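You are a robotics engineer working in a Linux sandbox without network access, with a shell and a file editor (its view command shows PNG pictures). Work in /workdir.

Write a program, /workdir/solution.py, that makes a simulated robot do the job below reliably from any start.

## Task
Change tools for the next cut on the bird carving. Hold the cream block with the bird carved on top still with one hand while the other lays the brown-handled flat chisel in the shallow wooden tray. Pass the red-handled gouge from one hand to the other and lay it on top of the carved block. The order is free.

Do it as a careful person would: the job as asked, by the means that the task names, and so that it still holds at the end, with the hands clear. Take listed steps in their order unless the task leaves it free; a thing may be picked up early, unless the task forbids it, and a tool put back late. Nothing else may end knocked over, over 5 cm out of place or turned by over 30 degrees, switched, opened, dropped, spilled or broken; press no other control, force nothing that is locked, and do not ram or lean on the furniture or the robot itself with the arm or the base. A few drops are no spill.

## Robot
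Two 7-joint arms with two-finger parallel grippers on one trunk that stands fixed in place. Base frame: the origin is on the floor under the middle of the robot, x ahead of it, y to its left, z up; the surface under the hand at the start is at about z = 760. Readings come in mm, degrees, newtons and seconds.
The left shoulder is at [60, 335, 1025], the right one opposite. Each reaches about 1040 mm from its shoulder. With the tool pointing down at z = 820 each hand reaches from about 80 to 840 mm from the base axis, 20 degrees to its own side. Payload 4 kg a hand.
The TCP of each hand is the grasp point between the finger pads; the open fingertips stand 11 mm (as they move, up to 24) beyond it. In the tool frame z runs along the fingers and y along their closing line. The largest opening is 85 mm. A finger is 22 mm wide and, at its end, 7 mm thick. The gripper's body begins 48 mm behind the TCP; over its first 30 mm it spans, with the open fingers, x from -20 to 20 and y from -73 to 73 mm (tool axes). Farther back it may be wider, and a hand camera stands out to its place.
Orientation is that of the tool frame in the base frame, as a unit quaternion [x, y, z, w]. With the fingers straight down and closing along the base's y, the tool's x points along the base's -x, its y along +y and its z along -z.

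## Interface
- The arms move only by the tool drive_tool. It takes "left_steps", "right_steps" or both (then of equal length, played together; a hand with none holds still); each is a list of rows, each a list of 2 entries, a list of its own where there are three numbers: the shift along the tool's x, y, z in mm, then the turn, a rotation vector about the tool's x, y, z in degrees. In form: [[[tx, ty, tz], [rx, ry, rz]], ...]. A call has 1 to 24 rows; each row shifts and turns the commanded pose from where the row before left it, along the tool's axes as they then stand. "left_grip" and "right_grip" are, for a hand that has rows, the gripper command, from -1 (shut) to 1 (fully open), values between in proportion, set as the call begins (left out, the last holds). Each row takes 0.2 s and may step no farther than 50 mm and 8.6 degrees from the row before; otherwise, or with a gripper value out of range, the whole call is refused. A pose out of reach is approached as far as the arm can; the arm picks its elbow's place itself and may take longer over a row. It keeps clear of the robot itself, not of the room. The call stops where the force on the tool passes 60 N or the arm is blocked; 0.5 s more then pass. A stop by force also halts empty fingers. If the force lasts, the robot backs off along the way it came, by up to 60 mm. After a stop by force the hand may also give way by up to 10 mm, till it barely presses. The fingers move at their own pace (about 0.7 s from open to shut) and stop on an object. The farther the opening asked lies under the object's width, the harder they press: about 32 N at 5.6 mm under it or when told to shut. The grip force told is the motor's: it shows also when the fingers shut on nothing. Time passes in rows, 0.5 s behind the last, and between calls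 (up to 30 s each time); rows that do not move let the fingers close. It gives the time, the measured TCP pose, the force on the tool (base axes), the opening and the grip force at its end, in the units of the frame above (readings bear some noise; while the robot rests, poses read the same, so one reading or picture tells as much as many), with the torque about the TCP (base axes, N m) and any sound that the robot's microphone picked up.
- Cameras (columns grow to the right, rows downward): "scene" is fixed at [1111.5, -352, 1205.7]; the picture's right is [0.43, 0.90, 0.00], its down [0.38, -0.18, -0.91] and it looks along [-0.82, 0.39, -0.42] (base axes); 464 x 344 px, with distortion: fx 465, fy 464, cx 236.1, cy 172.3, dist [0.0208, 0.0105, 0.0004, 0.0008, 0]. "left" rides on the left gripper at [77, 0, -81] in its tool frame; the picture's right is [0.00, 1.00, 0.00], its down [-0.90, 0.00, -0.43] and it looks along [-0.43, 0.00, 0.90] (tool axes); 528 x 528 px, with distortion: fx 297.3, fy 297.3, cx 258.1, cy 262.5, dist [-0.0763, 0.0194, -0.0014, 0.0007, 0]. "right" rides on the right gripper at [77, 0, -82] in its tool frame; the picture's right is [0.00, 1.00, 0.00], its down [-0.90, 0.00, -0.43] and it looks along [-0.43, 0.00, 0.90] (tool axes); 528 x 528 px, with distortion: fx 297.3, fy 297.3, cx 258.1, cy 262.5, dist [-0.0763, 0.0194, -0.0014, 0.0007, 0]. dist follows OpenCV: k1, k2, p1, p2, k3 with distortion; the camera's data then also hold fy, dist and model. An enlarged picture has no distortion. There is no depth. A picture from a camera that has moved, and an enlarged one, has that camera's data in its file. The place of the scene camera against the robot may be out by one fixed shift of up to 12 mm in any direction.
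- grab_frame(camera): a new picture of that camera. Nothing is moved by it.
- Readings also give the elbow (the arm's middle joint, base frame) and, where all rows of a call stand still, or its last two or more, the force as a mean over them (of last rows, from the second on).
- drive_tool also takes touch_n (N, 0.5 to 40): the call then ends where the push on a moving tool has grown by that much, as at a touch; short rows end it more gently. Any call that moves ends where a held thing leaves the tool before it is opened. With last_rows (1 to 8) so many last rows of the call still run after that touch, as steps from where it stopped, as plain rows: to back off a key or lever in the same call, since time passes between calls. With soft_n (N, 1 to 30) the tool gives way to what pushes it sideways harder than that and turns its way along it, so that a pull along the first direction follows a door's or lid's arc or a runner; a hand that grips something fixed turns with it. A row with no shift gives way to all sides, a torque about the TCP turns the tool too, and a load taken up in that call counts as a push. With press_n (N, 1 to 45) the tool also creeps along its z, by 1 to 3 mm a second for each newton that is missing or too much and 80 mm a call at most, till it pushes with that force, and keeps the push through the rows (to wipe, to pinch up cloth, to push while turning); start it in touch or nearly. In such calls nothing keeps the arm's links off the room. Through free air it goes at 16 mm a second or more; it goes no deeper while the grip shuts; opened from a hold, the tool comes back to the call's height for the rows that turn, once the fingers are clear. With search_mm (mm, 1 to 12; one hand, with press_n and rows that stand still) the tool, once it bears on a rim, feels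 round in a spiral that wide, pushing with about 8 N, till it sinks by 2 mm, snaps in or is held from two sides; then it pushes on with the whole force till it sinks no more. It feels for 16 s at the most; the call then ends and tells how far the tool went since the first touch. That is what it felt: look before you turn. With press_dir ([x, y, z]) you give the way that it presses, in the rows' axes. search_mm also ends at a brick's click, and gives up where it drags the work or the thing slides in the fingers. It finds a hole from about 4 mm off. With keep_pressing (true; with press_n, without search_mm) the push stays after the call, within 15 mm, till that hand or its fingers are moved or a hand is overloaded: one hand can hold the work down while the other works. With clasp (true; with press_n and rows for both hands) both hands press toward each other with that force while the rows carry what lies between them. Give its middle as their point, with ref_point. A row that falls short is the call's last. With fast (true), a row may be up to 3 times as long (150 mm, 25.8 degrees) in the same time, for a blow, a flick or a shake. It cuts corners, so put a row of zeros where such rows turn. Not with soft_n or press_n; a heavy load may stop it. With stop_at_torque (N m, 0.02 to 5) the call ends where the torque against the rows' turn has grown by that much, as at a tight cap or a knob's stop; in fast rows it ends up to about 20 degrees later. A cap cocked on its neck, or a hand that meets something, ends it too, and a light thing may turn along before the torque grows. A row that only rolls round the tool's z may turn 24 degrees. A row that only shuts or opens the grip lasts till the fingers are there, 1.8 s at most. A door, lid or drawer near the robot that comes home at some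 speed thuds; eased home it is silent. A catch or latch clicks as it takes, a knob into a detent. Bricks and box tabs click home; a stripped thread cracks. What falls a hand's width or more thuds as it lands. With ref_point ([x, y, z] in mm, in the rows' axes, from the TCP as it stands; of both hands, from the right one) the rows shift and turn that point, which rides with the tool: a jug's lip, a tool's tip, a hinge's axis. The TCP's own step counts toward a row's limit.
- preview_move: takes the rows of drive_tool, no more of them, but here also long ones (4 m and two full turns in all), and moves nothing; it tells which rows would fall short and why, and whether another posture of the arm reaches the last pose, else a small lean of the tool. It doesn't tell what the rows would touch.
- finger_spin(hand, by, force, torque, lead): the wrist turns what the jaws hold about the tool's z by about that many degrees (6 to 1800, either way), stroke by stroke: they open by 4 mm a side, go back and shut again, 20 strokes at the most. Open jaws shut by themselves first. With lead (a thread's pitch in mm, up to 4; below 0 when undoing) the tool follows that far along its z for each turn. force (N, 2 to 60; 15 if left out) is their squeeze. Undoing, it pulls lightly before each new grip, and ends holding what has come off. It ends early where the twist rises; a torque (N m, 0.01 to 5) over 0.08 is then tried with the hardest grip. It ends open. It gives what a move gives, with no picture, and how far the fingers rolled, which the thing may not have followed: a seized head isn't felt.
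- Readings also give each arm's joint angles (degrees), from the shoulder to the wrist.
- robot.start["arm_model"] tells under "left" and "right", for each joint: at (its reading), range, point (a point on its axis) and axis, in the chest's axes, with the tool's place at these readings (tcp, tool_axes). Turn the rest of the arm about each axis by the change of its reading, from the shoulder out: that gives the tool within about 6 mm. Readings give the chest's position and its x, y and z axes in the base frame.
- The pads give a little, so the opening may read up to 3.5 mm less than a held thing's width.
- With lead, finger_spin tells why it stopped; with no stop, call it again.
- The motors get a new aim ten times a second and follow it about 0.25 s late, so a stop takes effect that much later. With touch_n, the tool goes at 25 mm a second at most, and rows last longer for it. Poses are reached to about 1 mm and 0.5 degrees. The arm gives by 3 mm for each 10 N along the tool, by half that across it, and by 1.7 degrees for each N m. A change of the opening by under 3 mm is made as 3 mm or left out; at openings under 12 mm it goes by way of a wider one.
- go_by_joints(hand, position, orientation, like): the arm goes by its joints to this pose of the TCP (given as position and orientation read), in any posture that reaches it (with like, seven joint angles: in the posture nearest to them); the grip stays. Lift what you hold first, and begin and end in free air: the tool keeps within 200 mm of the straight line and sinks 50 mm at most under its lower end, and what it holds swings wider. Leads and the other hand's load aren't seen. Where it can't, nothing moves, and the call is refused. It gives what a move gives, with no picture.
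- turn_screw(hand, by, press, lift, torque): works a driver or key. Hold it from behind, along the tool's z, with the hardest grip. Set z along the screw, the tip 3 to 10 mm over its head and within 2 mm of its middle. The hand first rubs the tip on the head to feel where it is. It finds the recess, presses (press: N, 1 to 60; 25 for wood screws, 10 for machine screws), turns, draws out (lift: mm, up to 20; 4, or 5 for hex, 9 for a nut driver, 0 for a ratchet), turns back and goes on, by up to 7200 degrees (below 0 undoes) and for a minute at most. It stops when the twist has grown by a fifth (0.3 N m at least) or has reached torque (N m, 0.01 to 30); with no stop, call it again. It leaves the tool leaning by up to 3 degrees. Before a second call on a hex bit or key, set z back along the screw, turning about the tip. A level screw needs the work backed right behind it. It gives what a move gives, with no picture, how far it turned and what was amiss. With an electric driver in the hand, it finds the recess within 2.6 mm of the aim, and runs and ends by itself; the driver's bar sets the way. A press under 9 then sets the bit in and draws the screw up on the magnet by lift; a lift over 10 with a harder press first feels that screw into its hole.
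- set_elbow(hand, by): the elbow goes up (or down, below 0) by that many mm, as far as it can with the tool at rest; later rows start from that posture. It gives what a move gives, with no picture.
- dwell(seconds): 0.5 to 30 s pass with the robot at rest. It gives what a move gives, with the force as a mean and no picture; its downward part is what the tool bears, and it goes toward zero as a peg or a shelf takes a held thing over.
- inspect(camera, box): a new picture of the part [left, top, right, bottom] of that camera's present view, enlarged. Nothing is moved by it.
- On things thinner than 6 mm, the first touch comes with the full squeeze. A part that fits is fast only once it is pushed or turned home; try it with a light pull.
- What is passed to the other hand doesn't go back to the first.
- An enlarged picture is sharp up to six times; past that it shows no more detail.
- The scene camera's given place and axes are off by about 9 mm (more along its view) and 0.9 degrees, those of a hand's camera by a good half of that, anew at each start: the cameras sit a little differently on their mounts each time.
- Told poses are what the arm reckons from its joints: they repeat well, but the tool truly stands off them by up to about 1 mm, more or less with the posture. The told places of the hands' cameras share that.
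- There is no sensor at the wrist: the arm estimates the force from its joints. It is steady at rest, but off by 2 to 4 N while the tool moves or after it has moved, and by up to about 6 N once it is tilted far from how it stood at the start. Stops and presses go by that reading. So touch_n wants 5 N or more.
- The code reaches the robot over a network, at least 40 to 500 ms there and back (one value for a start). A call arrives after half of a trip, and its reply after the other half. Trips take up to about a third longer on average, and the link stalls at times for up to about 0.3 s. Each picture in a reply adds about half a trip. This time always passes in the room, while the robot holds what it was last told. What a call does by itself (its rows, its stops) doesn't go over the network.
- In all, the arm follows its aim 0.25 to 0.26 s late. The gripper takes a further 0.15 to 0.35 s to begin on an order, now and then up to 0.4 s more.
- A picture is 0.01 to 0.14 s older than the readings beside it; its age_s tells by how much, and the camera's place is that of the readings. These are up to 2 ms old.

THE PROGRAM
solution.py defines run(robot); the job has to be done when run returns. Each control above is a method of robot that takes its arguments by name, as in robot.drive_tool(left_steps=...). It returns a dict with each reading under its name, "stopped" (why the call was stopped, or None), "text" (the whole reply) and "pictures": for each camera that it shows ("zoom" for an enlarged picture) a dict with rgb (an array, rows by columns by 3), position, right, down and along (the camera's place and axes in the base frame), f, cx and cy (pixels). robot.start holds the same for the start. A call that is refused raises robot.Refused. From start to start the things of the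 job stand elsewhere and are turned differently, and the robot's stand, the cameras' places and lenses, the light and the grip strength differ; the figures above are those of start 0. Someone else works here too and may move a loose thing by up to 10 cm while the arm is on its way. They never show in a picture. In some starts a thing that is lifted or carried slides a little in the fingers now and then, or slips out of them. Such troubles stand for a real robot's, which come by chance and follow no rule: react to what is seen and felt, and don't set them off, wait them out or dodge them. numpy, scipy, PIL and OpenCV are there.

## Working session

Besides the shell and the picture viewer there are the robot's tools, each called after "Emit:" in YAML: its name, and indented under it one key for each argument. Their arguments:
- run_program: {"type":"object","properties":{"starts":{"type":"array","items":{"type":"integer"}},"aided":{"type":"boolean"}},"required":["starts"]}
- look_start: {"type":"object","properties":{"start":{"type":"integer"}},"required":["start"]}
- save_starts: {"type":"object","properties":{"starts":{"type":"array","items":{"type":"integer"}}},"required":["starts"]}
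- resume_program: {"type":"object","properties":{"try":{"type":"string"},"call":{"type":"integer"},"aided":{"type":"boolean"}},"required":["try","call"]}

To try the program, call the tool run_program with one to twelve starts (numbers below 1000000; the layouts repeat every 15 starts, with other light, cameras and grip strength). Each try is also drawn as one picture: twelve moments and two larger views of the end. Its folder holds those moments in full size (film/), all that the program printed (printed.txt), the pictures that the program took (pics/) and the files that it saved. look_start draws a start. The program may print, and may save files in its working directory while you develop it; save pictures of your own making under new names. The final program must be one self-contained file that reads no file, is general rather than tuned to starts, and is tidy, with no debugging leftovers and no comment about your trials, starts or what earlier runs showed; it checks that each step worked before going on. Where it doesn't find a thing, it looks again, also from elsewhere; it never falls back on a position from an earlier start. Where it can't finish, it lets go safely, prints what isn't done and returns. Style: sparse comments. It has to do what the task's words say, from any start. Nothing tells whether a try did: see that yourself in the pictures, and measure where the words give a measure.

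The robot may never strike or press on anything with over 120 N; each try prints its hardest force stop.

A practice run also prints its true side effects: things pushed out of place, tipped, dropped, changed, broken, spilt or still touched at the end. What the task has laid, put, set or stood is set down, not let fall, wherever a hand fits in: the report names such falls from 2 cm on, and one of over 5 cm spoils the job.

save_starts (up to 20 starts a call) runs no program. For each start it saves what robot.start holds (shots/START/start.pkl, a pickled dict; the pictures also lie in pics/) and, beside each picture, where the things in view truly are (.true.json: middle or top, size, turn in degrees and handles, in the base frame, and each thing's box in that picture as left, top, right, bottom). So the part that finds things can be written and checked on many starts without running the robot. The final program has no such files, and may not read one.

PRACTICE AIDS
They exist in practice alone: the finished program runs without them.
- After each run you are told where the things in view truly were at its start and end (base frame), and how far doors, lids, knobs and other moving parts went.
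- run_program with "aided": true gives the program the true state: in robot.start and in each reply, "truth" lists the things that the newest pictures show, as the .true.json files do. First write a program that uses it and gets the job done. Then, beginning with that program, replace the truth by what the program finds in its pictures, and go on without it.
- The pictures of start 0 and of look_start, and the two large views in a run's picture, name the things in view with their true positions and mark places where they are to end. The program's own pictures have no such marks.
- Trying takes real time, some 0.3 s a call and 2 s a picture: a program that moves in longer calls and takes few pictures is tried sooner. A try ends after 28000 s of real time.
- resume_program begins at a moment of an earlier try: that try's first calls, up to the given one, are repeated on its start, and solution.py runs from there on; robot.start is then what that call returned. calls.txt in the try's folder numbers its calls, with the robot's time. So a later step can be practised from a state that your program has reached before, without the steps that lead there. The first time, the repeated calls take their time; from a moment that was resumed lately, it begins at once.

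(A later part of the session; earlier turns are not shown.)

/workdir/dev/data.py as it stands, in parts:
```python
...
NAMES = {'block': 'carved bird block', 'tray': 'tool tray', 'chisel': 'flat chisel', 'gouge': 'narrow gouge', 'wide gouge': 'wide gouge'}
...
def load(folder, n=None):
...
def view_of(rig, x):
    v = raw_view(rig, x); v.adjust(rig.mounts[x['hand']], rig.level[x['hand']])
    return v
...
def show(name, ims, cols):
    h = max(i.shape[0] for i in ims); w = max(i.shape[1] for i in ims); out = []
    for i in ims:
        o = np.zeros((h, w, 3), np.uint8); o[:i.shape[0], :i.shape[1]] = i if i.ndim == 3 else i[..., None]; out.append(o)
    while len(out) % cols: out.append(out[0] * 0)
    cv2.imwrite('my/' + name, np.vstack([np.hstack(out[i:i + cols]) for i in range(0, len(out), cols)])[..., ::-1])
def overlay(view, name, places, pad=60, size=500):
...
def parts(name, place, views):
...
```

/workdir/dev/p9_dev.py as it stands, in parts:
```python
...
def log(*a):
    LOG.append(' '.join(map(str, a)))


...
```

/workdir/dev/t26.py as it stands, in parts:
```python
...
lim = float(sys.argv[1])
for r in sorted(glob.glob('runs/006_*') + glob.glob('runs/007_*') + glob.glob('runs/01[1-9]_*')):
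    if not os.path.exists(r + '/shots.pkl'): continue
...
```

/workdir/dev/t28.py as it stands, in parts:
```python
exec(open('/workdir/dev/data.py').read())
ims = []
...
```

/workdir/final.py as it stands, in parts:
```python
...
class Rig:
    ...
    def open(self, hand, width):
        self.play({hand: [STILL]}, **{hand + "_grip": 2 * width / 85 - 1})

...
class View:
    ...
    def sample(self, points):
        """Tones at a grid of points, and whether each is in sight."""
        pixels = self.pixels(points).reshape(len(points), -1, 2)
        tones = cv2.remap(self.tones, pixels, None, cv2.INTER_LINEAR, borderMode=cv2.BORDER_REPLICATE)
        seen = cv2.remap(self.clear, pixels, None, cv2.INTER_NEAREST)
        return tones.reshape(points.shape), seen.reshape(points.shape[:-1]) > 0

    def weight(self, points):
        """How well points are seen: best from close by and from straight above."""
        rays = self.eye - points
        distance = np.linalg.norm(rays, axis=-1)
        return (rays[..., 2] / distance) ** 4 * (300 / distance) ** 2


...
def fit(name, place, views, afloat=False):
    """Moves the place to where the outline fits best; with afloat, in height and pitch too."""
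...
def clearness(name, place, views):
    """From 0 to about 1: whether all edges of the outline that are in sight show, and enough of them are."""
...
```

```bash
cd /workdir && cat > dev/t29.py <<'EOF'
import pickle, sys, numpy as np
for r in sys.argv[1:]:
    D = pickle.load(open(r + '/shots.pkl', 'rb')); last = {}
    print(r)
    for i, x in enumerate(D['shots']):
        for t in x['truth']:
            if t['name'] in ('flat chisel', 'narrow gouge', 'carved bird block', 'wide gouge', 'tool tray') and 'centre' in t:
                key = (*t['centre'], t.get('yaw'), t.get('tilt'))
                if t['name'] not in last or np.abs(np.array(key, float) - last[t['name']]).max() > 1.5:
                    print('  ', i, x['now']['time'], t['name'], key, t.get('foot_top_z'))
                    last[t['name']] = np.array(key, float)
EOF
python dev/t29.py runs/013_start31 runs/013_start44 runs/013_start30 | grep -v "^   [0-4] "; grep -v "^search [twb]" runs/013_start31/log.txt | sed -n 12,60p | cut -c1-170
```

```text
runs/013_start31
   16 95.1 flat chisel (310.0, -88.0, 815.0, 73.0, 10) [791.0, 839.0]
   17 134.7 flat chisel (243.0, -73.0, 771.0, 73.0, 0) [760.0, 781.0]
   29 208.7 flat chisel (235.0, -70.0, 771.0, 73.0, 45) [756.0, 786.0]
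   57 346.9 flat chisel (231.0, -68.0, 771.0, 67.0, 45) [756.0, 786.0]
   57 346.9 wide gouge (366.0, -109.0, 776.0, 75.0, 0) [765.0, 786.0]
   57 346.9 tool tray (324.0, -94.0, 771.0, 73.0, 0) [760.0, 782.0]
   81 452.5 flat chisel (183.0, 1.0, 57.0, 108.0, 135) [42.0, 72.0]
   203 900.8 narrow gouge (369.0, 317.0, 771.0, 44.0, 90) [760.0, 781.0]
   217 979.2 narrow gouge (481.0, 100.0, 812.0, 29.0, 90) [799.0, 824.0]
   219 1005.3 narrow gouge (661.0, -129.0, 862.0, 11.0, 90) [848.0, 876.0]
   220 1019.7 narrow gouge (659.0, -129.0, 832.0, 11.0, 90) [822.0, 843.0]
runs/013_start44
   15 91.9 flat chisel (563.0, 51.0, 771.0, -24.0, 0) [760.0, 781.0]
   16 125.2 flat chisel (549.0, 61.0, 771.0, -24.0, 0) [760.0, 781.0]
   32 226.2 flat chisel (480.0, 61.0, 771.0, -47.0, 135) [756.0, 786.0]
   48 334.6 flat chisel (488.0, 77.0, 771.0, -60.0, 135) [756.0, 786.0]
   64 444.9 flat chisel (462.0, 71.0, 771.0, -50.0, 45) [756.0, 786.0]
   80 534.5 flat chisel (336.0, -135.0, 814.0, -106.0, 45) [794.0, 835.0]
   81 568.8 flat chisel (337.0, -134.0, 776.0, -106.0, 45) [761.0, 791.0]
   95 639.2 narrow gouge (580.0, 50.0, 816.0, 90.0, 1) [804.0, 827.0]
   97 668.6 narrow gouge (591.0, -194.0, 866.0, 85.0, 1) [855.0, 878.0]
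   98 695.7 narrow gouge (412.0, -158.0, 789.0, 75.0, 46) [772.0, 806.0]
   112 759.0 carved bird block (596.0, -195.0, 791.0, 172.0, 0) [760.0, 822.0]
   112 759.0 narrow gouge (591.0, -195.0, 845.0, 85.0, 51) [798.0, 893.0]
   112 759.0 wide gouge (409.0, -155.0, 776.0, 77.0, 0) [765.0, 786.0]
   113 784.7 narrow gouge (447.0, -182.0, 771.0, 70.0, 135) [756.0, 786.0]
   113 784.7 wide gouge (406.0, -155.0, 776.0, 76.0, 0) [765.0, 786.0]
   141 902.0 narrow gouge (596.0, -195.0, 867.0, 81.0, 136) [852.0, 883.0]
   141 902.0 wide gouge (404.0, -154.0, 776.0, 76.0, 0) [765.0, 786.0]
   142 919.9 narrow gouge (597.0, -195.0, 832.0, 81.0, 135) [817.0, 847.0]
runs/013_start30
   16 95.7 flat chisel (477.0, -193.0, 811.0, 9.0, 7) [792.0, 831.0]
   17 129.4 carved bird block (662.0, -137.0, 791.0, -165.0, 0) [760.0, 822.0]
   17 129.4 flat chisel (665.0, 75.0, 771.0, -25.0, 0) [760.0, 781.0]
   33 189.7 flat chisel (477.0, -193.0, 810.0, 9.0, 5) [793.0, 828.0]
   34 217.6 flat chisel (474.0, -194.0, 776.0, 9.0, 0) [765.0, 786.0]
   48 280.0 narrow gouge (464.0, 106.0, 771.0, -2.0, 180) [760.0, 781.0]
   62 348.9 narrow gouge (482.0, 50.0, 816.0, 0.0, 180) [805.0, 827.0]
   64 373.2 narrow gouge (663.0, -138.0, 865.0, -30.0, 176) [850.0, 881.0]
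   65 387.9 narrow gouge (661.0, -135.0, 832.0, -30.0, 180) [822.0, 843.0]
check chisel q 0.73 [559.8  70.7 770.5 335.8   0. ] err [ 0.8  0.  -0.5  0.8  0. ] shot 15 (0.0s)
feel left touched False at [548.4  76.2 785.3 155.9  -0.2] aim [548.8  75.6 785.5 515.8   0. ] width 48.3 (0.0s)
in_hand chisel [-12. 180.   0.  15.] -> [-15. 180.   0.  15.] [ 311.4  -86.2  815.5 -286.5    0. ] err [ 2.1 -0.8  0.5  0.5  0. ] shot 16 (0.1s)
check tray q 0.59 [328.4 -92.5 782.   73.4   0. ] err [ 0.8 -1.2  0.  -0.6  0. ] shot 16 (0.7s)
keep_holding 14.2 N (0.0s)
recover t 132.3 (0.0s)
tour t 153.4 shots 29 (0.4s)
search chisel q 0.86 [242.6 -73.7 770.5  72.    0. ] err [-0.8  0.2 -0.5 -1.   0. ] (17.0s)
search gouge q 0.90 [351.3 334.7 770.5  43.    0. ] err [ 0.8 -2.5 -0.5  0.   0. ] (0.4s)
   stop in row 7 (right hand): touch t 187.7
feel right touched True at [237.4 -85.2 804.9  72.   -0.1] aim [237.  -84.5 797.   72.    0. ] width 0.0 (0.0s)
make_room TROUBLE the fingers had no room beside the chisel
recover t 206.5 (0.0s)
tour t 227.5 shots 41 (0.5s)
search chisel q 0.80 [235.7 -72.4 777.5  75.2 -11. ] err [ -2.   -1.4   6.5   2.2 -11. ] (0.4s)
search gouge q 0.90 [351.3 334.7 770.5  43.    0. ] err [ 0.8 -2.5 -0.5  0.   0. ] (0.4s)
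feel right touched False at [233.1 -76.9 806.6  74.9  10.9] aim [232.5 -76.9 805.7  75.2  11. ] width 0.0 (0.0s)
make_room TROUBLE the fingers had no room beside the chisel
recover t 258.4 (0.0s)
tour t 278.8 shots 53 (0.4s)
search chisel q 0.80 [235.6 -72.8 778.5  75.6 -12. ] err [ -2.5  -1.4   7.5   2.6 -12. ] (0.4s)
search gouge q 0.90 [351.3 334.7 770.5  43.    0. ] err [ 0.8 -2.5 -0.5  0.   0. ] (0.4s)
plan_chisel holder right hold [ 657.7 -129.5  848.    60.   -25. ] 0.97 grip [-55. 180.   0.  15.] 1.04 late False lift 840 (2.5s)
check block q 1.00 [ 658.1 -127.8  818.    55.4    0. ] err [ 0.4 -0.8  0.  -0.6  0. ] shot 53 (0.0s)
check block q 0.82 [ 658.5 -128.1  818.    55.4    0. ] err [ 0.4 -0.3  0.  -0.6  0. ] shot 54 (0.0s)
   stop in row 7 (right hand): touch t 298.2
feel right touched True at [ 658.4 -128.9  847.7   59.8  -25.1] aim [ 658.  -129.1  834.    60.   -25. ] width 0.0 (0.0s)
keep_holding 16.2 N (0.0s)
check chisel q 0.63 [234.6 -72.6 778.5  74.4 -12. ] err [ -2.6  -0.4   7.5   1.4 -12. ] shot 55 (1.6s)
check chisel q 0.53 [236.5 -71.6 778.5  72.4 -12. ] err [ -1.1  -1.9   7.5  -0.6 -12. ] shot 56 (1.6s)
feel left touched False at [ 222.1 -120.6  804.7 -107.7  -11.7] aim [ 221.2 -119.9  804.6  252.4  -12. ] width 49.0 (0.0s)
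recover t 344.7 (0.0s)
tour t 365.7 shots 69 (0.4s)
search chisel q 0.79 [231.4 -71.  777.5  70.  -12. ] err [ -2.6  -1.6   6.5   3.  -12. ] (0.4s)
search gouge q 0.89 [351.3 334.7 770.5  43.    0. ] err [ 0.8 -2.5 -0.5  0.   0. ] (0.4s)
feel right touched False at [228.6 -74.7 806.6  69.9  12. ] aim [228.  -74.6 805.7  70.   12. ] width 0.0 (0.0s)
make_room TROUBLE the fingers had no room beside the chisel
recover t 397.4 (0.0s)
tour t 416.1 shots 81 (0.4s)
search chisel q 0.78 [231.4 -71.  777.5  70.  -12. ] err [ -2.6  -1.6   6.5   3.  -12. ] (0.4s)
search gouge q 0.90 [351.3 334.7 770.5  43.    0. ] err [ 0.8 -2.5 -0.5  0.   0. ] (0.4s)
   stop in row 7 (right hand): touch t 433.3
feel right touched True at [228.  -75.1 806.7  70.   12. ] aim [228.  -74.6 805.7  70.   12. ] width 0.0 (0.0s)
   sound ['heard: thud'] t 436.0
make_room TROUBLE the fingers had no room beside the chisel
recover t 450.9 (0.0s)
tour t 470.8 shots 93 (0.4s)
search chisel q 0.29 [800.8 246.8 762.5 308.2   4. ] err [  42.8 -663.5  705.5 -159.8    4. ] (17.0s)
search gouge q 0.90 [351.3 334.7 770.5  43.    0. ] err [ 0.8 -2.5 -0.5  0.   0. ] (0.4s)
```

View /workdir/runs/013_start31/film.png

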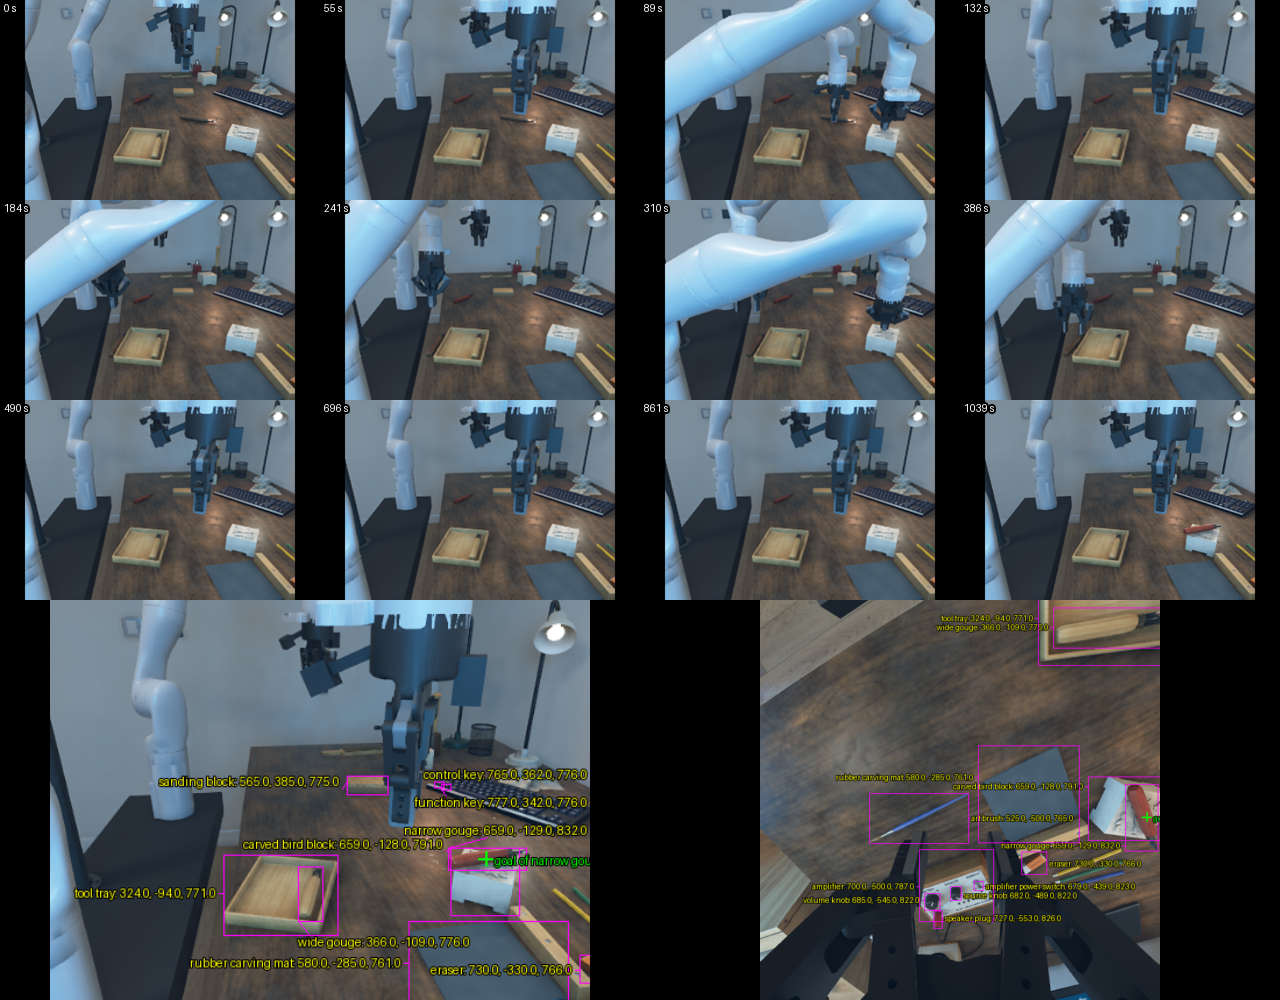

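```bash
cd /workdir && cat > dev/t30.py <<'EOF'
exec(open('/workdir/dev/data.py').read())
for r in sorted(glob.glob('runs/00[67]_*') + glob.glob('runs/01[1-9]_*') + glob.glob('runs/0[2-9]*')):
    if not os.path.exists(r + '/log.txt'): continue
    L = open(r + '/log.txt').read().splitlines(); name = None; P = {}
    for i, l in enumerate(L):
        if l.startswith('search') and '[' in l: P[l[7:l.index(' q ')]] = l.split('[')[1].split(']')[0]
        if l.startswith('check') and ('chisel q' in l or 'gouge q' in l): name = l.split()[1]; at = l.split('[')[1].split(']')[0]
        if l.startswith('feel'): hand = l.split()[1]
        if 'held thing' in l and f'({hand} hand)' in l and L[i + 1].startswith('recover'):
            after = [m for m in L[i:] if m.startswith('search ' + name)][0]
            print(r[5:], name, 'picked', at, '|', L[i - 1][:12], '| landed', after[after.index('q '):].split(' err')[0], '| tray', P['tray'][:14], 'block', P['block'][:14])
EOF
python dev/t30.py; grep -v "^search [twb]" runs/013_start44/log.txt | tail -48 | cut -c1-170
```

```text
006_start15 gouge picked 450.5  85.  770.5 272.    0.  | feel left to | landed q 0.92 [451.5  84.6 770.5 272.8   0. ] | tray  479.2 -211.8  block  654.5 -145.4 
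007_start19 gouge picked 309.3 268.5 770.5 233.    0.  | feel left to | landed q 0.88 [338.9 251.  770.5 236.2   0. ] | tray  479.5 -137.   block  711.  -146.  
007_start20 gouge picked 446.8 191.8 770.5 148.4   0.  | feel left to | landed q 0.84 [424.9 129.4 770.5 144.2   0. ] | tray  330.5 -310.3  block 620.  153.5 81
011_start18 chisel picked 559.1  71.1 770.5 335.4   0.  | feel right t | landed q 0.68 [556.3  96.4 770.5 322.6  -3. ] | tray 330.1   7.4 78 block 596.  203.5 81
011_start18 chisel picked 547.5  93.8 770.5 324.8   0.  | feel right t | landed q 0.78 [469.6  72.3 771.5 326.6   0. ] | tray 329.4   7.5 78 block 588.  204.6 81
011_start18 chisel picked 547.5  93.8 770.5 324.8   0.  |    stopped g | landed q 0.78 [469.6  72.3 771.5 326.6   1. ] | tray 329.7   7.1 78 block 588.  204.2 81
013_start30 gouge picked 450.7  86.5 770.5 272.    0.  | feel left to | landed q 0.88 [466.  105.6 769.5  -2.4   0. ] | tray  479.8 -210.7  block  662.2 -137.8 
013_start31 gouge picked 350.2 334.4 770.5  43.4   0.  | feel left to | landed q 0.85 [370.9 315.6 769.5  43.4   0. ] | tray 323.9 -95.4 78 block  658.7 -128.8 
013_start44 chisel picked 548.5  60.3 770.5 336.2   0.  | feel left to | landed q 0.72 [479.1  61.  771.5 313.4   0. ] | tray  353.3 -140.8  block  591.  -193.4 
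013_start44 chisel picked 479.1  61.  770.5 313.    0.  |    stop in r | landed q 0.68 [487.1  76.6 772.5 300.    0. ] | tray  353.5 -140.3  block  591.  -193.4 
013_start44 chisel picked 487.1  76.6 770.5 300.4   0.  | feel left to | landed q 0.68 [460.3  69.6 769.5 308.8   0. ] | tray  353.5 -140.3  block  591.  -193.4 
tour t 588.7 shots 93 (0.4s)
search chisel q 0.79 [ 336.6 -133.3  774.5  253.4    0. ] err [-0.6 -0.6 -1.5 -0.6  0. ] (0.4s)
search gouge q 0.84 [328.3 241.6 772.5  52.2   0. ] err [-0.7  0.4  1.5  0.2  0. ] (0.4s)
plan_pass giver left grip [ 9.   0.  18.  17.8] 0.55 at [580.   64.5 831.9  90.   18. ] take [-55.  180.   24.   15.6] 0.84 (2.5s)
check gouge q 0.84 [328.3 241.6 770.5  52.2   0. ] err [-0.7  0.4 -0.5  0.2  0. ] shot 93 (0.0s)
check gouge q 0.76 [328.3 241.6 770.5  52.2   0. ] err [-0.7  0.4 -0.5  0.2  0. ] shot 94 (0.0s)
feel left touched False at [337.3 253.4 787.2  52.1  17.7] aim [337.1 253.1 787.4  52.2  18. ] width 48.0 (0.0s)
in_hand gouge [ 9.   0.  18.  17.8] -> [ 9.   0.  18.  17.8] [580.   50.1 815.3  89.9  -0.1] err [ 0.1  0.  -0.7 -0.1 -0.1] shot 96 (0.1s)
feel right touched False at [581.1 -11.4 829.9 -90.1  24.2] aim [579.9 -11.2 829.7 269.9  23.9] width 48.4 (0.0s)
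in_hand gouge [-55.  180.   24.   15.6] -> [-55.  180.   24.   15.6] [ 591.4 -194.   866.4 -275.    -0.1] err [ 0.  -0.4  0.4  0.  -0.1] shot 97 (0.0s)
check block q 0.77 [ 591.1 -192.4  818.    85.     0. ] err [ 0.9 -0.5  0.   0.   0. ] shot 97 (0.0s)
recover t 694.0 (0.0s)
tour t 716.0 shots 110 (0.4s)
search chisel q 0.79 [ 336.6 -133.3  775.5  253.4    1. ] err [-0.6 -0.6 -0.5 -0.6  1. ] (0.4s)
search gouge q 0.89 [ 411.4 -157.7  788.5   76.    -3. ] err [ 0.1  0.7 -0.5  1.  -3. ] (15.2s)
check gouge q 0.89 [ 411.4 -157.7  788.5   75.6   -3. ] err [ 0.1  0.7 -0.5  0.6 -3. ] shot 110 (0.0s)
check gouge q 0.87 [ 411.4 -157.7  788.5   76.    -3. ] err [ 0.1  0.7 -0.5  1.  -3. ] shot 111 (0.0s)
feel right touched False at [ 404.7 -189.2  804.8   75.9    3.2] aim [ 403.6 -188.9  805.2   76.     3. ] width 48.0 (0.0s)
in_hand gouge [-33.   0.   0.  15.] -> [-33.   0. -12.  17.] [ 591.3 -195.   858.7   84.7  -12. ] err [  0.1  -0.3  13.7  -0.3 -12. ] shot 112 (0.0s)
check block q 0.89 [ 596.  -194.3  818.    81.8    0. ] err [ 0.1 -0.6  0.  -0.2  0. ] shot 112 (0.0s)
   stop in row 5 (right hand): touch t 762.6
feel right touched True at [ 592.2 -230.3  865.1   85.   -12.1] aim [ 592.6 -230.7  839.1   84.7  -12. ] width 21.1 (0.0s)
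   stop in row 10 (right hand): touch t 768.2
feel right touched True at [ 403.6 -188.3  853.5   75.9    3. ] aim [ 403.5 -188.4  770.    75.9    3. ] width 21.1 (0.0s)
put_back right (0.0s)
recover t 782.4 (0.0s)
tour t 805.5 shots 125 (0.4s)
search chisel q 0.78 [ 337.7 -134.7  775.5  254.2    1. ] err [-0.2 -0.3 -0.5  0.2  1. ] (0.4s)
search gouge q 0.89 [ 446.9 -182.5  770.5   68.8    0. ] err [-0.5 -0.1 -0.5 -1.2  0. ] (17.0s)
check gouge q 0.85 [ 447.1 -182.   770.5   68.8    0. ] err [ 0.  -0.1 -0.5 -1.2  0. ] shot 125 (0.0s)
check gouge q 0.85 [ 447.1 -182.   770.5   68.8    0. ] err [ 0.  -0.1 -0.5 -1.2  0. ] shot 126 (0.0s)
   stop in row 5 (right hand): touch t 843.5
feel right touched True at [ 450.7 -174.2  799.6   69.    -0.2] aim [ 450.4 -173.6  785.5   68.8    0. ] width 27.2 (0.0s)
recover t 856.0 (0.0s)
tour t 878.5 shots 139 (0.4s)
search chisel q 0.79 [ 337.7 -134.7  774.5  254.2    1. ] err [-0.2 -0.3 -1.5  0.2  1. ] (0.4s)
search gouge q 0.89 [ 446.9 -182.5  770.5   68.8    0. ] err [-0.5 -0.1 -0.5 -1.2  0. ] (0.4s)
check gouge q 0.89 [ 446.9 -182.5  770.5   68.8    0. ] err [-0.5 -0.1 -0.5 -1.2  0. ] shot 139 (0.0s)
check gouge q 0.74 [ 447.6 -182.2  770.5   68.8    0. ] err [-0.  -0.6 -0.5 -1.2  0. ] shot 140 (0.0s)
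feel right touched False at [ 451.4 -174.3  785.5   69.    -0. ] aim [ 450.8 -173.8  785.5   68.8    0. ] width 28.0 (0.0s)
in_hand gouge [ 9.  0.  0. 15.] -> [ 9.  0.  0. 17.] [ 595.1 -195.3  865.6   81.4    0.3] err [-0.4  0.9 -1.4  0.4  0.3] shot 141 (0.0s)
check block q 0.78 [ 596.4 -194.9  818.    82.6    0. ] err [-0.4 -0.1  0.   0.6  0. ] shot 141 (0.0s)
   stop in row 12 (right hand): touch t 906.8
feel right touched True at [ 598.2 -186.   847.8   81.4    0.4] aim [ 597.7 -186.   839.5   81.4    0. ] width 21.1 (0.0s)
tour t 938.6 shots 154 (0.4s)
search chisel q 0.78 [ 335.8 -134.1  774.5  254.2    2. ] err [ 0.5 -1.1 -1.5  0.2  2. ] (0.4s)
search gouge q 0.93 [ 596.4 -194.9  832.5   81.     0. ] err [-0.   0.6  0.5  0.   0. ] (0.4s)
end t 938.6 cpu 183
```

```bash
cd /workdir && cat > dev/t31.py <<'EOF'
exec(open('/workdir/dev/data.py').read())
def true_place(shots, name):
    for x in shots[::-1]:
        for t in x['truth']:
            if t['name'] == NAMES[name] and 'yaw' in t: return np.array(t['centre'] + [t['yaw'], 0], float), t
ims = []
for r, name, n0 in (('runs/013_start36', 'chisel', 17), ('runs/013_start36', 'gouge', 17), ('runs/013_start38', 'gouge', None), ('runs/013_start31', 'chisel', 29)):
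    rig, shots = load(r)
    if n0 is None: n0 = [i for i, x in enumerate(shots) if x['tag'] == 'tour' and shots[i - 1]['tag'] != 'tour' and i][1]
    while shots[n0]['tag'] != 'tour': n0 += 1
    S = shots[n0:n0 + 12]; views = [view_of(rig, x) for x in S]
    p, t = true_place(S, name)
    opts = [np.r_[p[:4], pitch] for pitch in range(-45, 46, 3)]
    p = max(opts, key=lambda o: clearness(name, o, views))
    f = fit(name, p, views, True)
    print(r, n0, name, t['foot_top_z'], t['tilt'], p, f, parts(name, f, views))
    best = sorted(views, key=lambda v: -v.weight(p[:3]) * v.sample(p[None, None, :3])[1].mean())[:3]
    for v in best:
        ims.append(overlay(v, name, [f], size=330, pad=30))
        print('    single', parts(name, f, [v])[-150:])
show('a.png', ims, 3)
EOF
python dev/t31.py
```

```text
runs/013_start36 17 chisel [751.0, 827.0] 55 [349. 193. 789. -83. -21.] [348.7 191.  790.  -84.2 -25. ] edges [0.8, 0.76, 0.72, 0.63, 0.62, 0.84, 0.7] sight [1.0, 1.0, 1.0, 1.0, 1.0, 1.0, 1.0] clearness 0.72 looks 0.51 like 0.53 handle [0.08, -0.03, -0.01] sd [0.06, 0.01, 0.01] steel [-0.32, -0.27, -0.2]
    single ht [1.0, 1.0, 1.0, 1.0, 1.0, 1.0, 1.0] clearness 0.69 looks 0.38 like 0.42 handle [0.09, -0.0, 0.03] sd [0.08, 0.01, 0.02] steel [-0.26, -0.24, -0.18]
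    single  [1.0, 1.0, 1.0, 1.0, 1.0, 1.0, 1.0] clearness 0.81 looks 0.44 like 0.49 handle [0.19, -0.06, -0.03] sd [0.07, 0.02, 0.02] steel [-0.39, -0.32, -0.21]
    single [1.0, 1.0, 1.0, 1.0, 1.0, 1.0, 1.0] clearness 0.63 looks 0.80 like 0.86 handle [-0.16, -0.07, -0.07] sd [0.07, 0.01, 0.01] steel [-0.43, -0.28, -0.24]
runs/013_start36 17 gouge [760.0, 781.0] 0 [336. 202. 771.  30.   0.] [335.1 201.5 772.   29.2   0. ] edges [0.73, 0.81, 0.95, 0.97, 0.93, 0.87, 0.89] sight [1.0, 1.0, 1.0, 1.0, 1.0, 1.0, 1.0] clearness 0.87 looks 0.49 like 0.81 handle [0.01, 0.25, -0.06] sd [0.12, 0.16, 0.03] steel [-0.38, -0.33, -0.23]
    single t [1.0, 1.0, 1.0, 1.0, 1.0, 1.0, 1.0] clearness 0.88 looks 0.48 like 0.90 handle [0.03, 0.32, -0.03] sd [0.11, 0.18, 0.04] steel [-0.31, -0.29, -0.19]
    single ht [0.5, 0.5, 0.0, 1.0, 1.0, 1.0, 1.0] clearness 0.73 looks 0.21 like 0.54 handle [0.02, 0.2, -0.06] sd [0.17, 0.21, 0.05] steel [-0.35, -0.32, -0.23]
    single  [1.0, 1.0, 1.0, 1.0, 1.0, 1.0, 1.0] clearness 0.89 looks 0.11 like 0.43 handle [-0.11, 0.08, -0.16] sd [0.29, 0.13, 0.09] steel [-0.56, -0.36, -0.29]
runs/013_start38 34 gouge [753.0, 852.0] 51 [ 653. -218.  803.   10.   30.] [ 651.1 -218.8  803.     9.6   29. ] edges [0.89, 0.98, 0.93, 0.99, 0.89, 0.98, 0.81] sight [1.0, 1.0, 1.0, 1.0, 1.0, 1.0, 1.0] clearness 0.92 looks 0.97 like 1.00 handle [0.09, 0.43, -0.04] sd [0.02, 0.03, 0.02] steel [-0.26, -0.34, -0.26]
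    single t [1.0, 1.0, 1.0, 1.0, 1.0, 1.0, 1.0] clearness 0.94 looks 0.92 like 0.99 handle [0.15, 0.37, -0.06] sd [0.04, 0.04, 0.03] steel [-0.27, -0.35, -0.25]
    single t [1.0, 1.0, 1.0, 1.0, 1.0, 1.0, 1.0] clearness 0.85 looks 0.86 like 1.00 handle [0.07, 0.45, -0.03] sd [0.04, 0.06, 0.04] steel [-0.48, -0.38, -0.32]
    single ht [1.0, 1.0, 1.0, 1.0, 1.0, 1.0, 1.0] clearness 0.94 looks 0.96 like 1.00 handle [0.05, 0.47, -0.03] sd [0.05, 0.02, 0.01] steel [0.05, -0.23, -0.22]
runs/013_start31 29 chisel [756.0, 786.0] 45 [235. -70. 771.  73.  -3.] [236.3 -72.5 779.   75.4 -12. ] edges [0.96, 0.95, 0.93, 0.89, 0.69, 0.84, 0.77] sight [1.0, 1.0, 1.0, 1.0, 1.0, 1.0, 1.0] clearness 0.86 looks 0.93 like 1.00 handle [-0.09, 0.11, 0.04] sd [0.06, 0.02, 0.01] steel [-0.54, -0.21, -0.2]
    single t [1.0, 1.0, 1.0, 1.0, 1.0, 1.0, 1.0] clearness 0.90 looks 0.93 like 0.99 handle [-0.12, 0.11, 0.05] sd [0.04, 0.02, 0.02] steel [-0.51, -0.22, -0.24]
    single  [0.25, 0.25, 0.0, 1.0, 1.0, 1.0, 1.0] clearness 0.64 looks 0.84 like 0.97 handle [0.21, 0.08, 0.02] sd [0.06, 0.03, 0.03] steel [-0.35, -0.13, -0.14]
    single edges [0.0, 0.0, 0.0, 0.0, 0.0, 0.0, 0.0] sight [0.0, 0.0, 0.0, 0.0, 0.0, 0.0, 0.0] clearness 0.00 looks 0.00
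```

View /workdir/my/a.png

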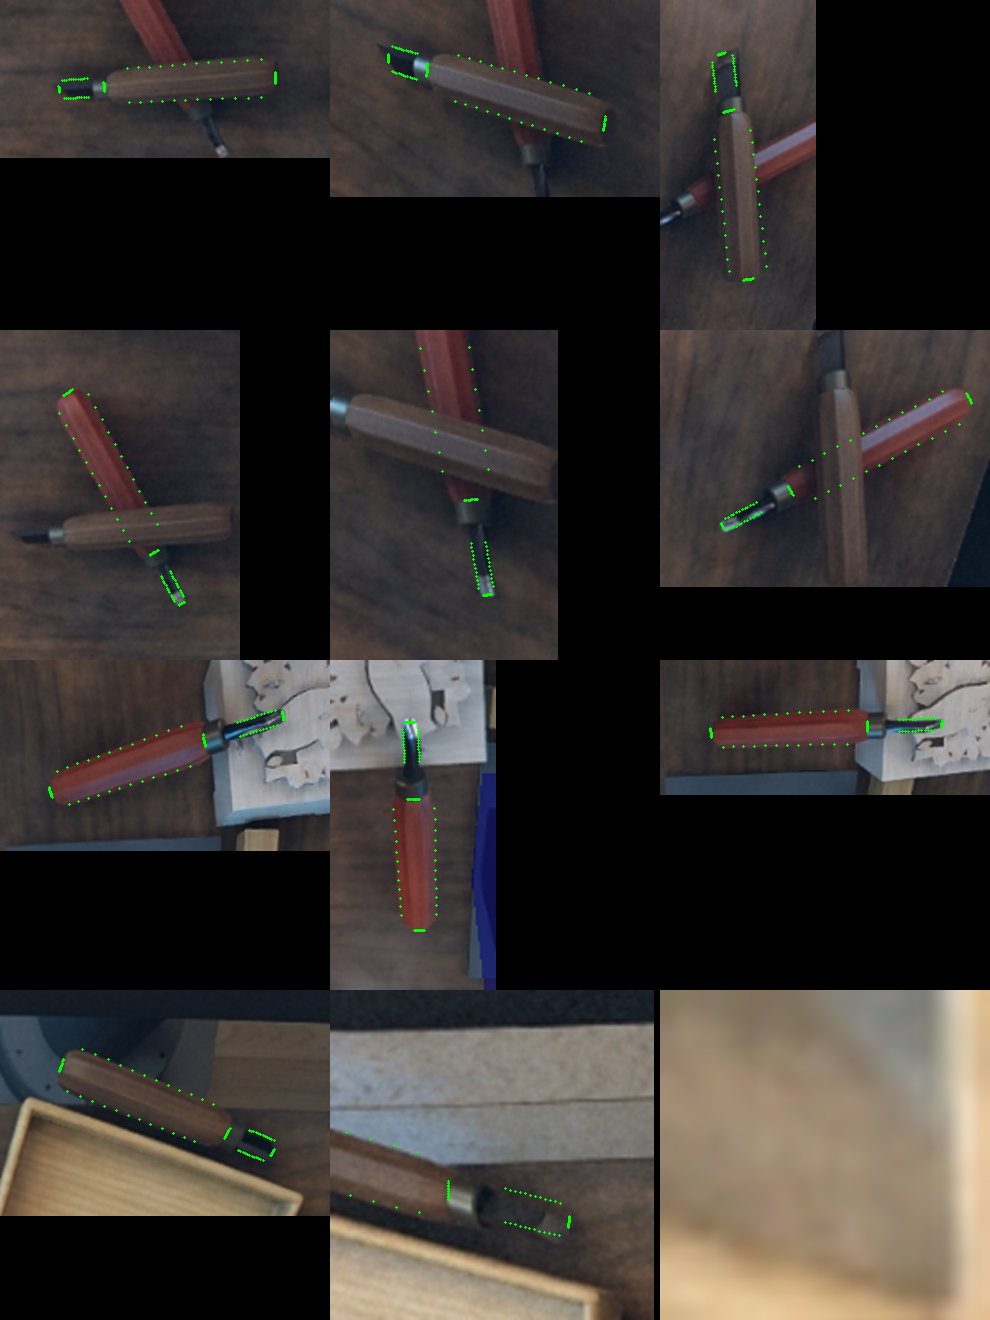

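```bash
cd /workdir; ls; ls dev; cat dev/build.sh; wc -l dev/p0_head.py dev/p1_plan.py dev/p3_rig.py dev/v1_view.py dev/v2_cal.py dev/v3_find.py dev/v4_scene.py dev/p4_job.py; ls runs | tail -30
```

```text
__pycache__
dev
dev_backup_1740
dev_list.py
dev_mont.py
final.py
my
pics
runs
shots
solution.py
start0
build.sh
data.py
k.py
kin0.py
meas.py
old
p0_head.py
p1_plan.py
p2_aided.py
p3_rig.py
p4_job.py
p8_scn.py
p9_dev.py
t0.py
t1.py
t10.py
t11.py
t12.py
t13.py
t14.py
t15.py
t16.py
t17.py
t18.py
t19.py
t2.py
t20.py
t21.py
t22.py
t23.py
t24.py
t25.py
t26.py
t27.py
t28.py
t29.py
t3.py
t30.py
t31.py
t4.py
t5.py
t6.py
t7.py
t8.py
t9.py
t_plan.py
t_plan2.py
t_plan3.py
t_rest.py
t_tour.py
tile.py
v1_view.py
v2_cal.py
v3_find.py
v4_scene.py
#!/bin/bash
cd /workdir/dev
cat p0_head.py p1_plan.py p3_rig.py v1_view.py v2_cal.py v3_find.py v4_scene.py p4_job.py > ../final.py
if [ "$1" = dev ]; then cat ../final.py p9_dev.py > ../solution.py; else cp ../final.py ../solution.py; fi
python -m py_compile ../solution.py && wc -l ../solution.py
  128 dev/p0_head.py
  331 dev/p1_plan.py
  137 dev/p3_rig.py
   88 dev/v1_view.py
   60 dev/v2_cal.py
  182 dev/v3_find.py
  121 dev/v4_scene.py
  251 dev/p4_job.py
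 1298 total
007_start16
007_start17
007_start19
007_start20
007_start22
007_start24
007_start28
007_start29
008_start24
009_start24
010_start24
011_start18
011_start21
011_start23
011_start25
011_start27
011_start39
011_start43
012_start18
012_start23
012_start27
012_start35
013_start30
013_start31
013_start32
013_start36
013_start37
013_start38
013_start40
013_start44
```

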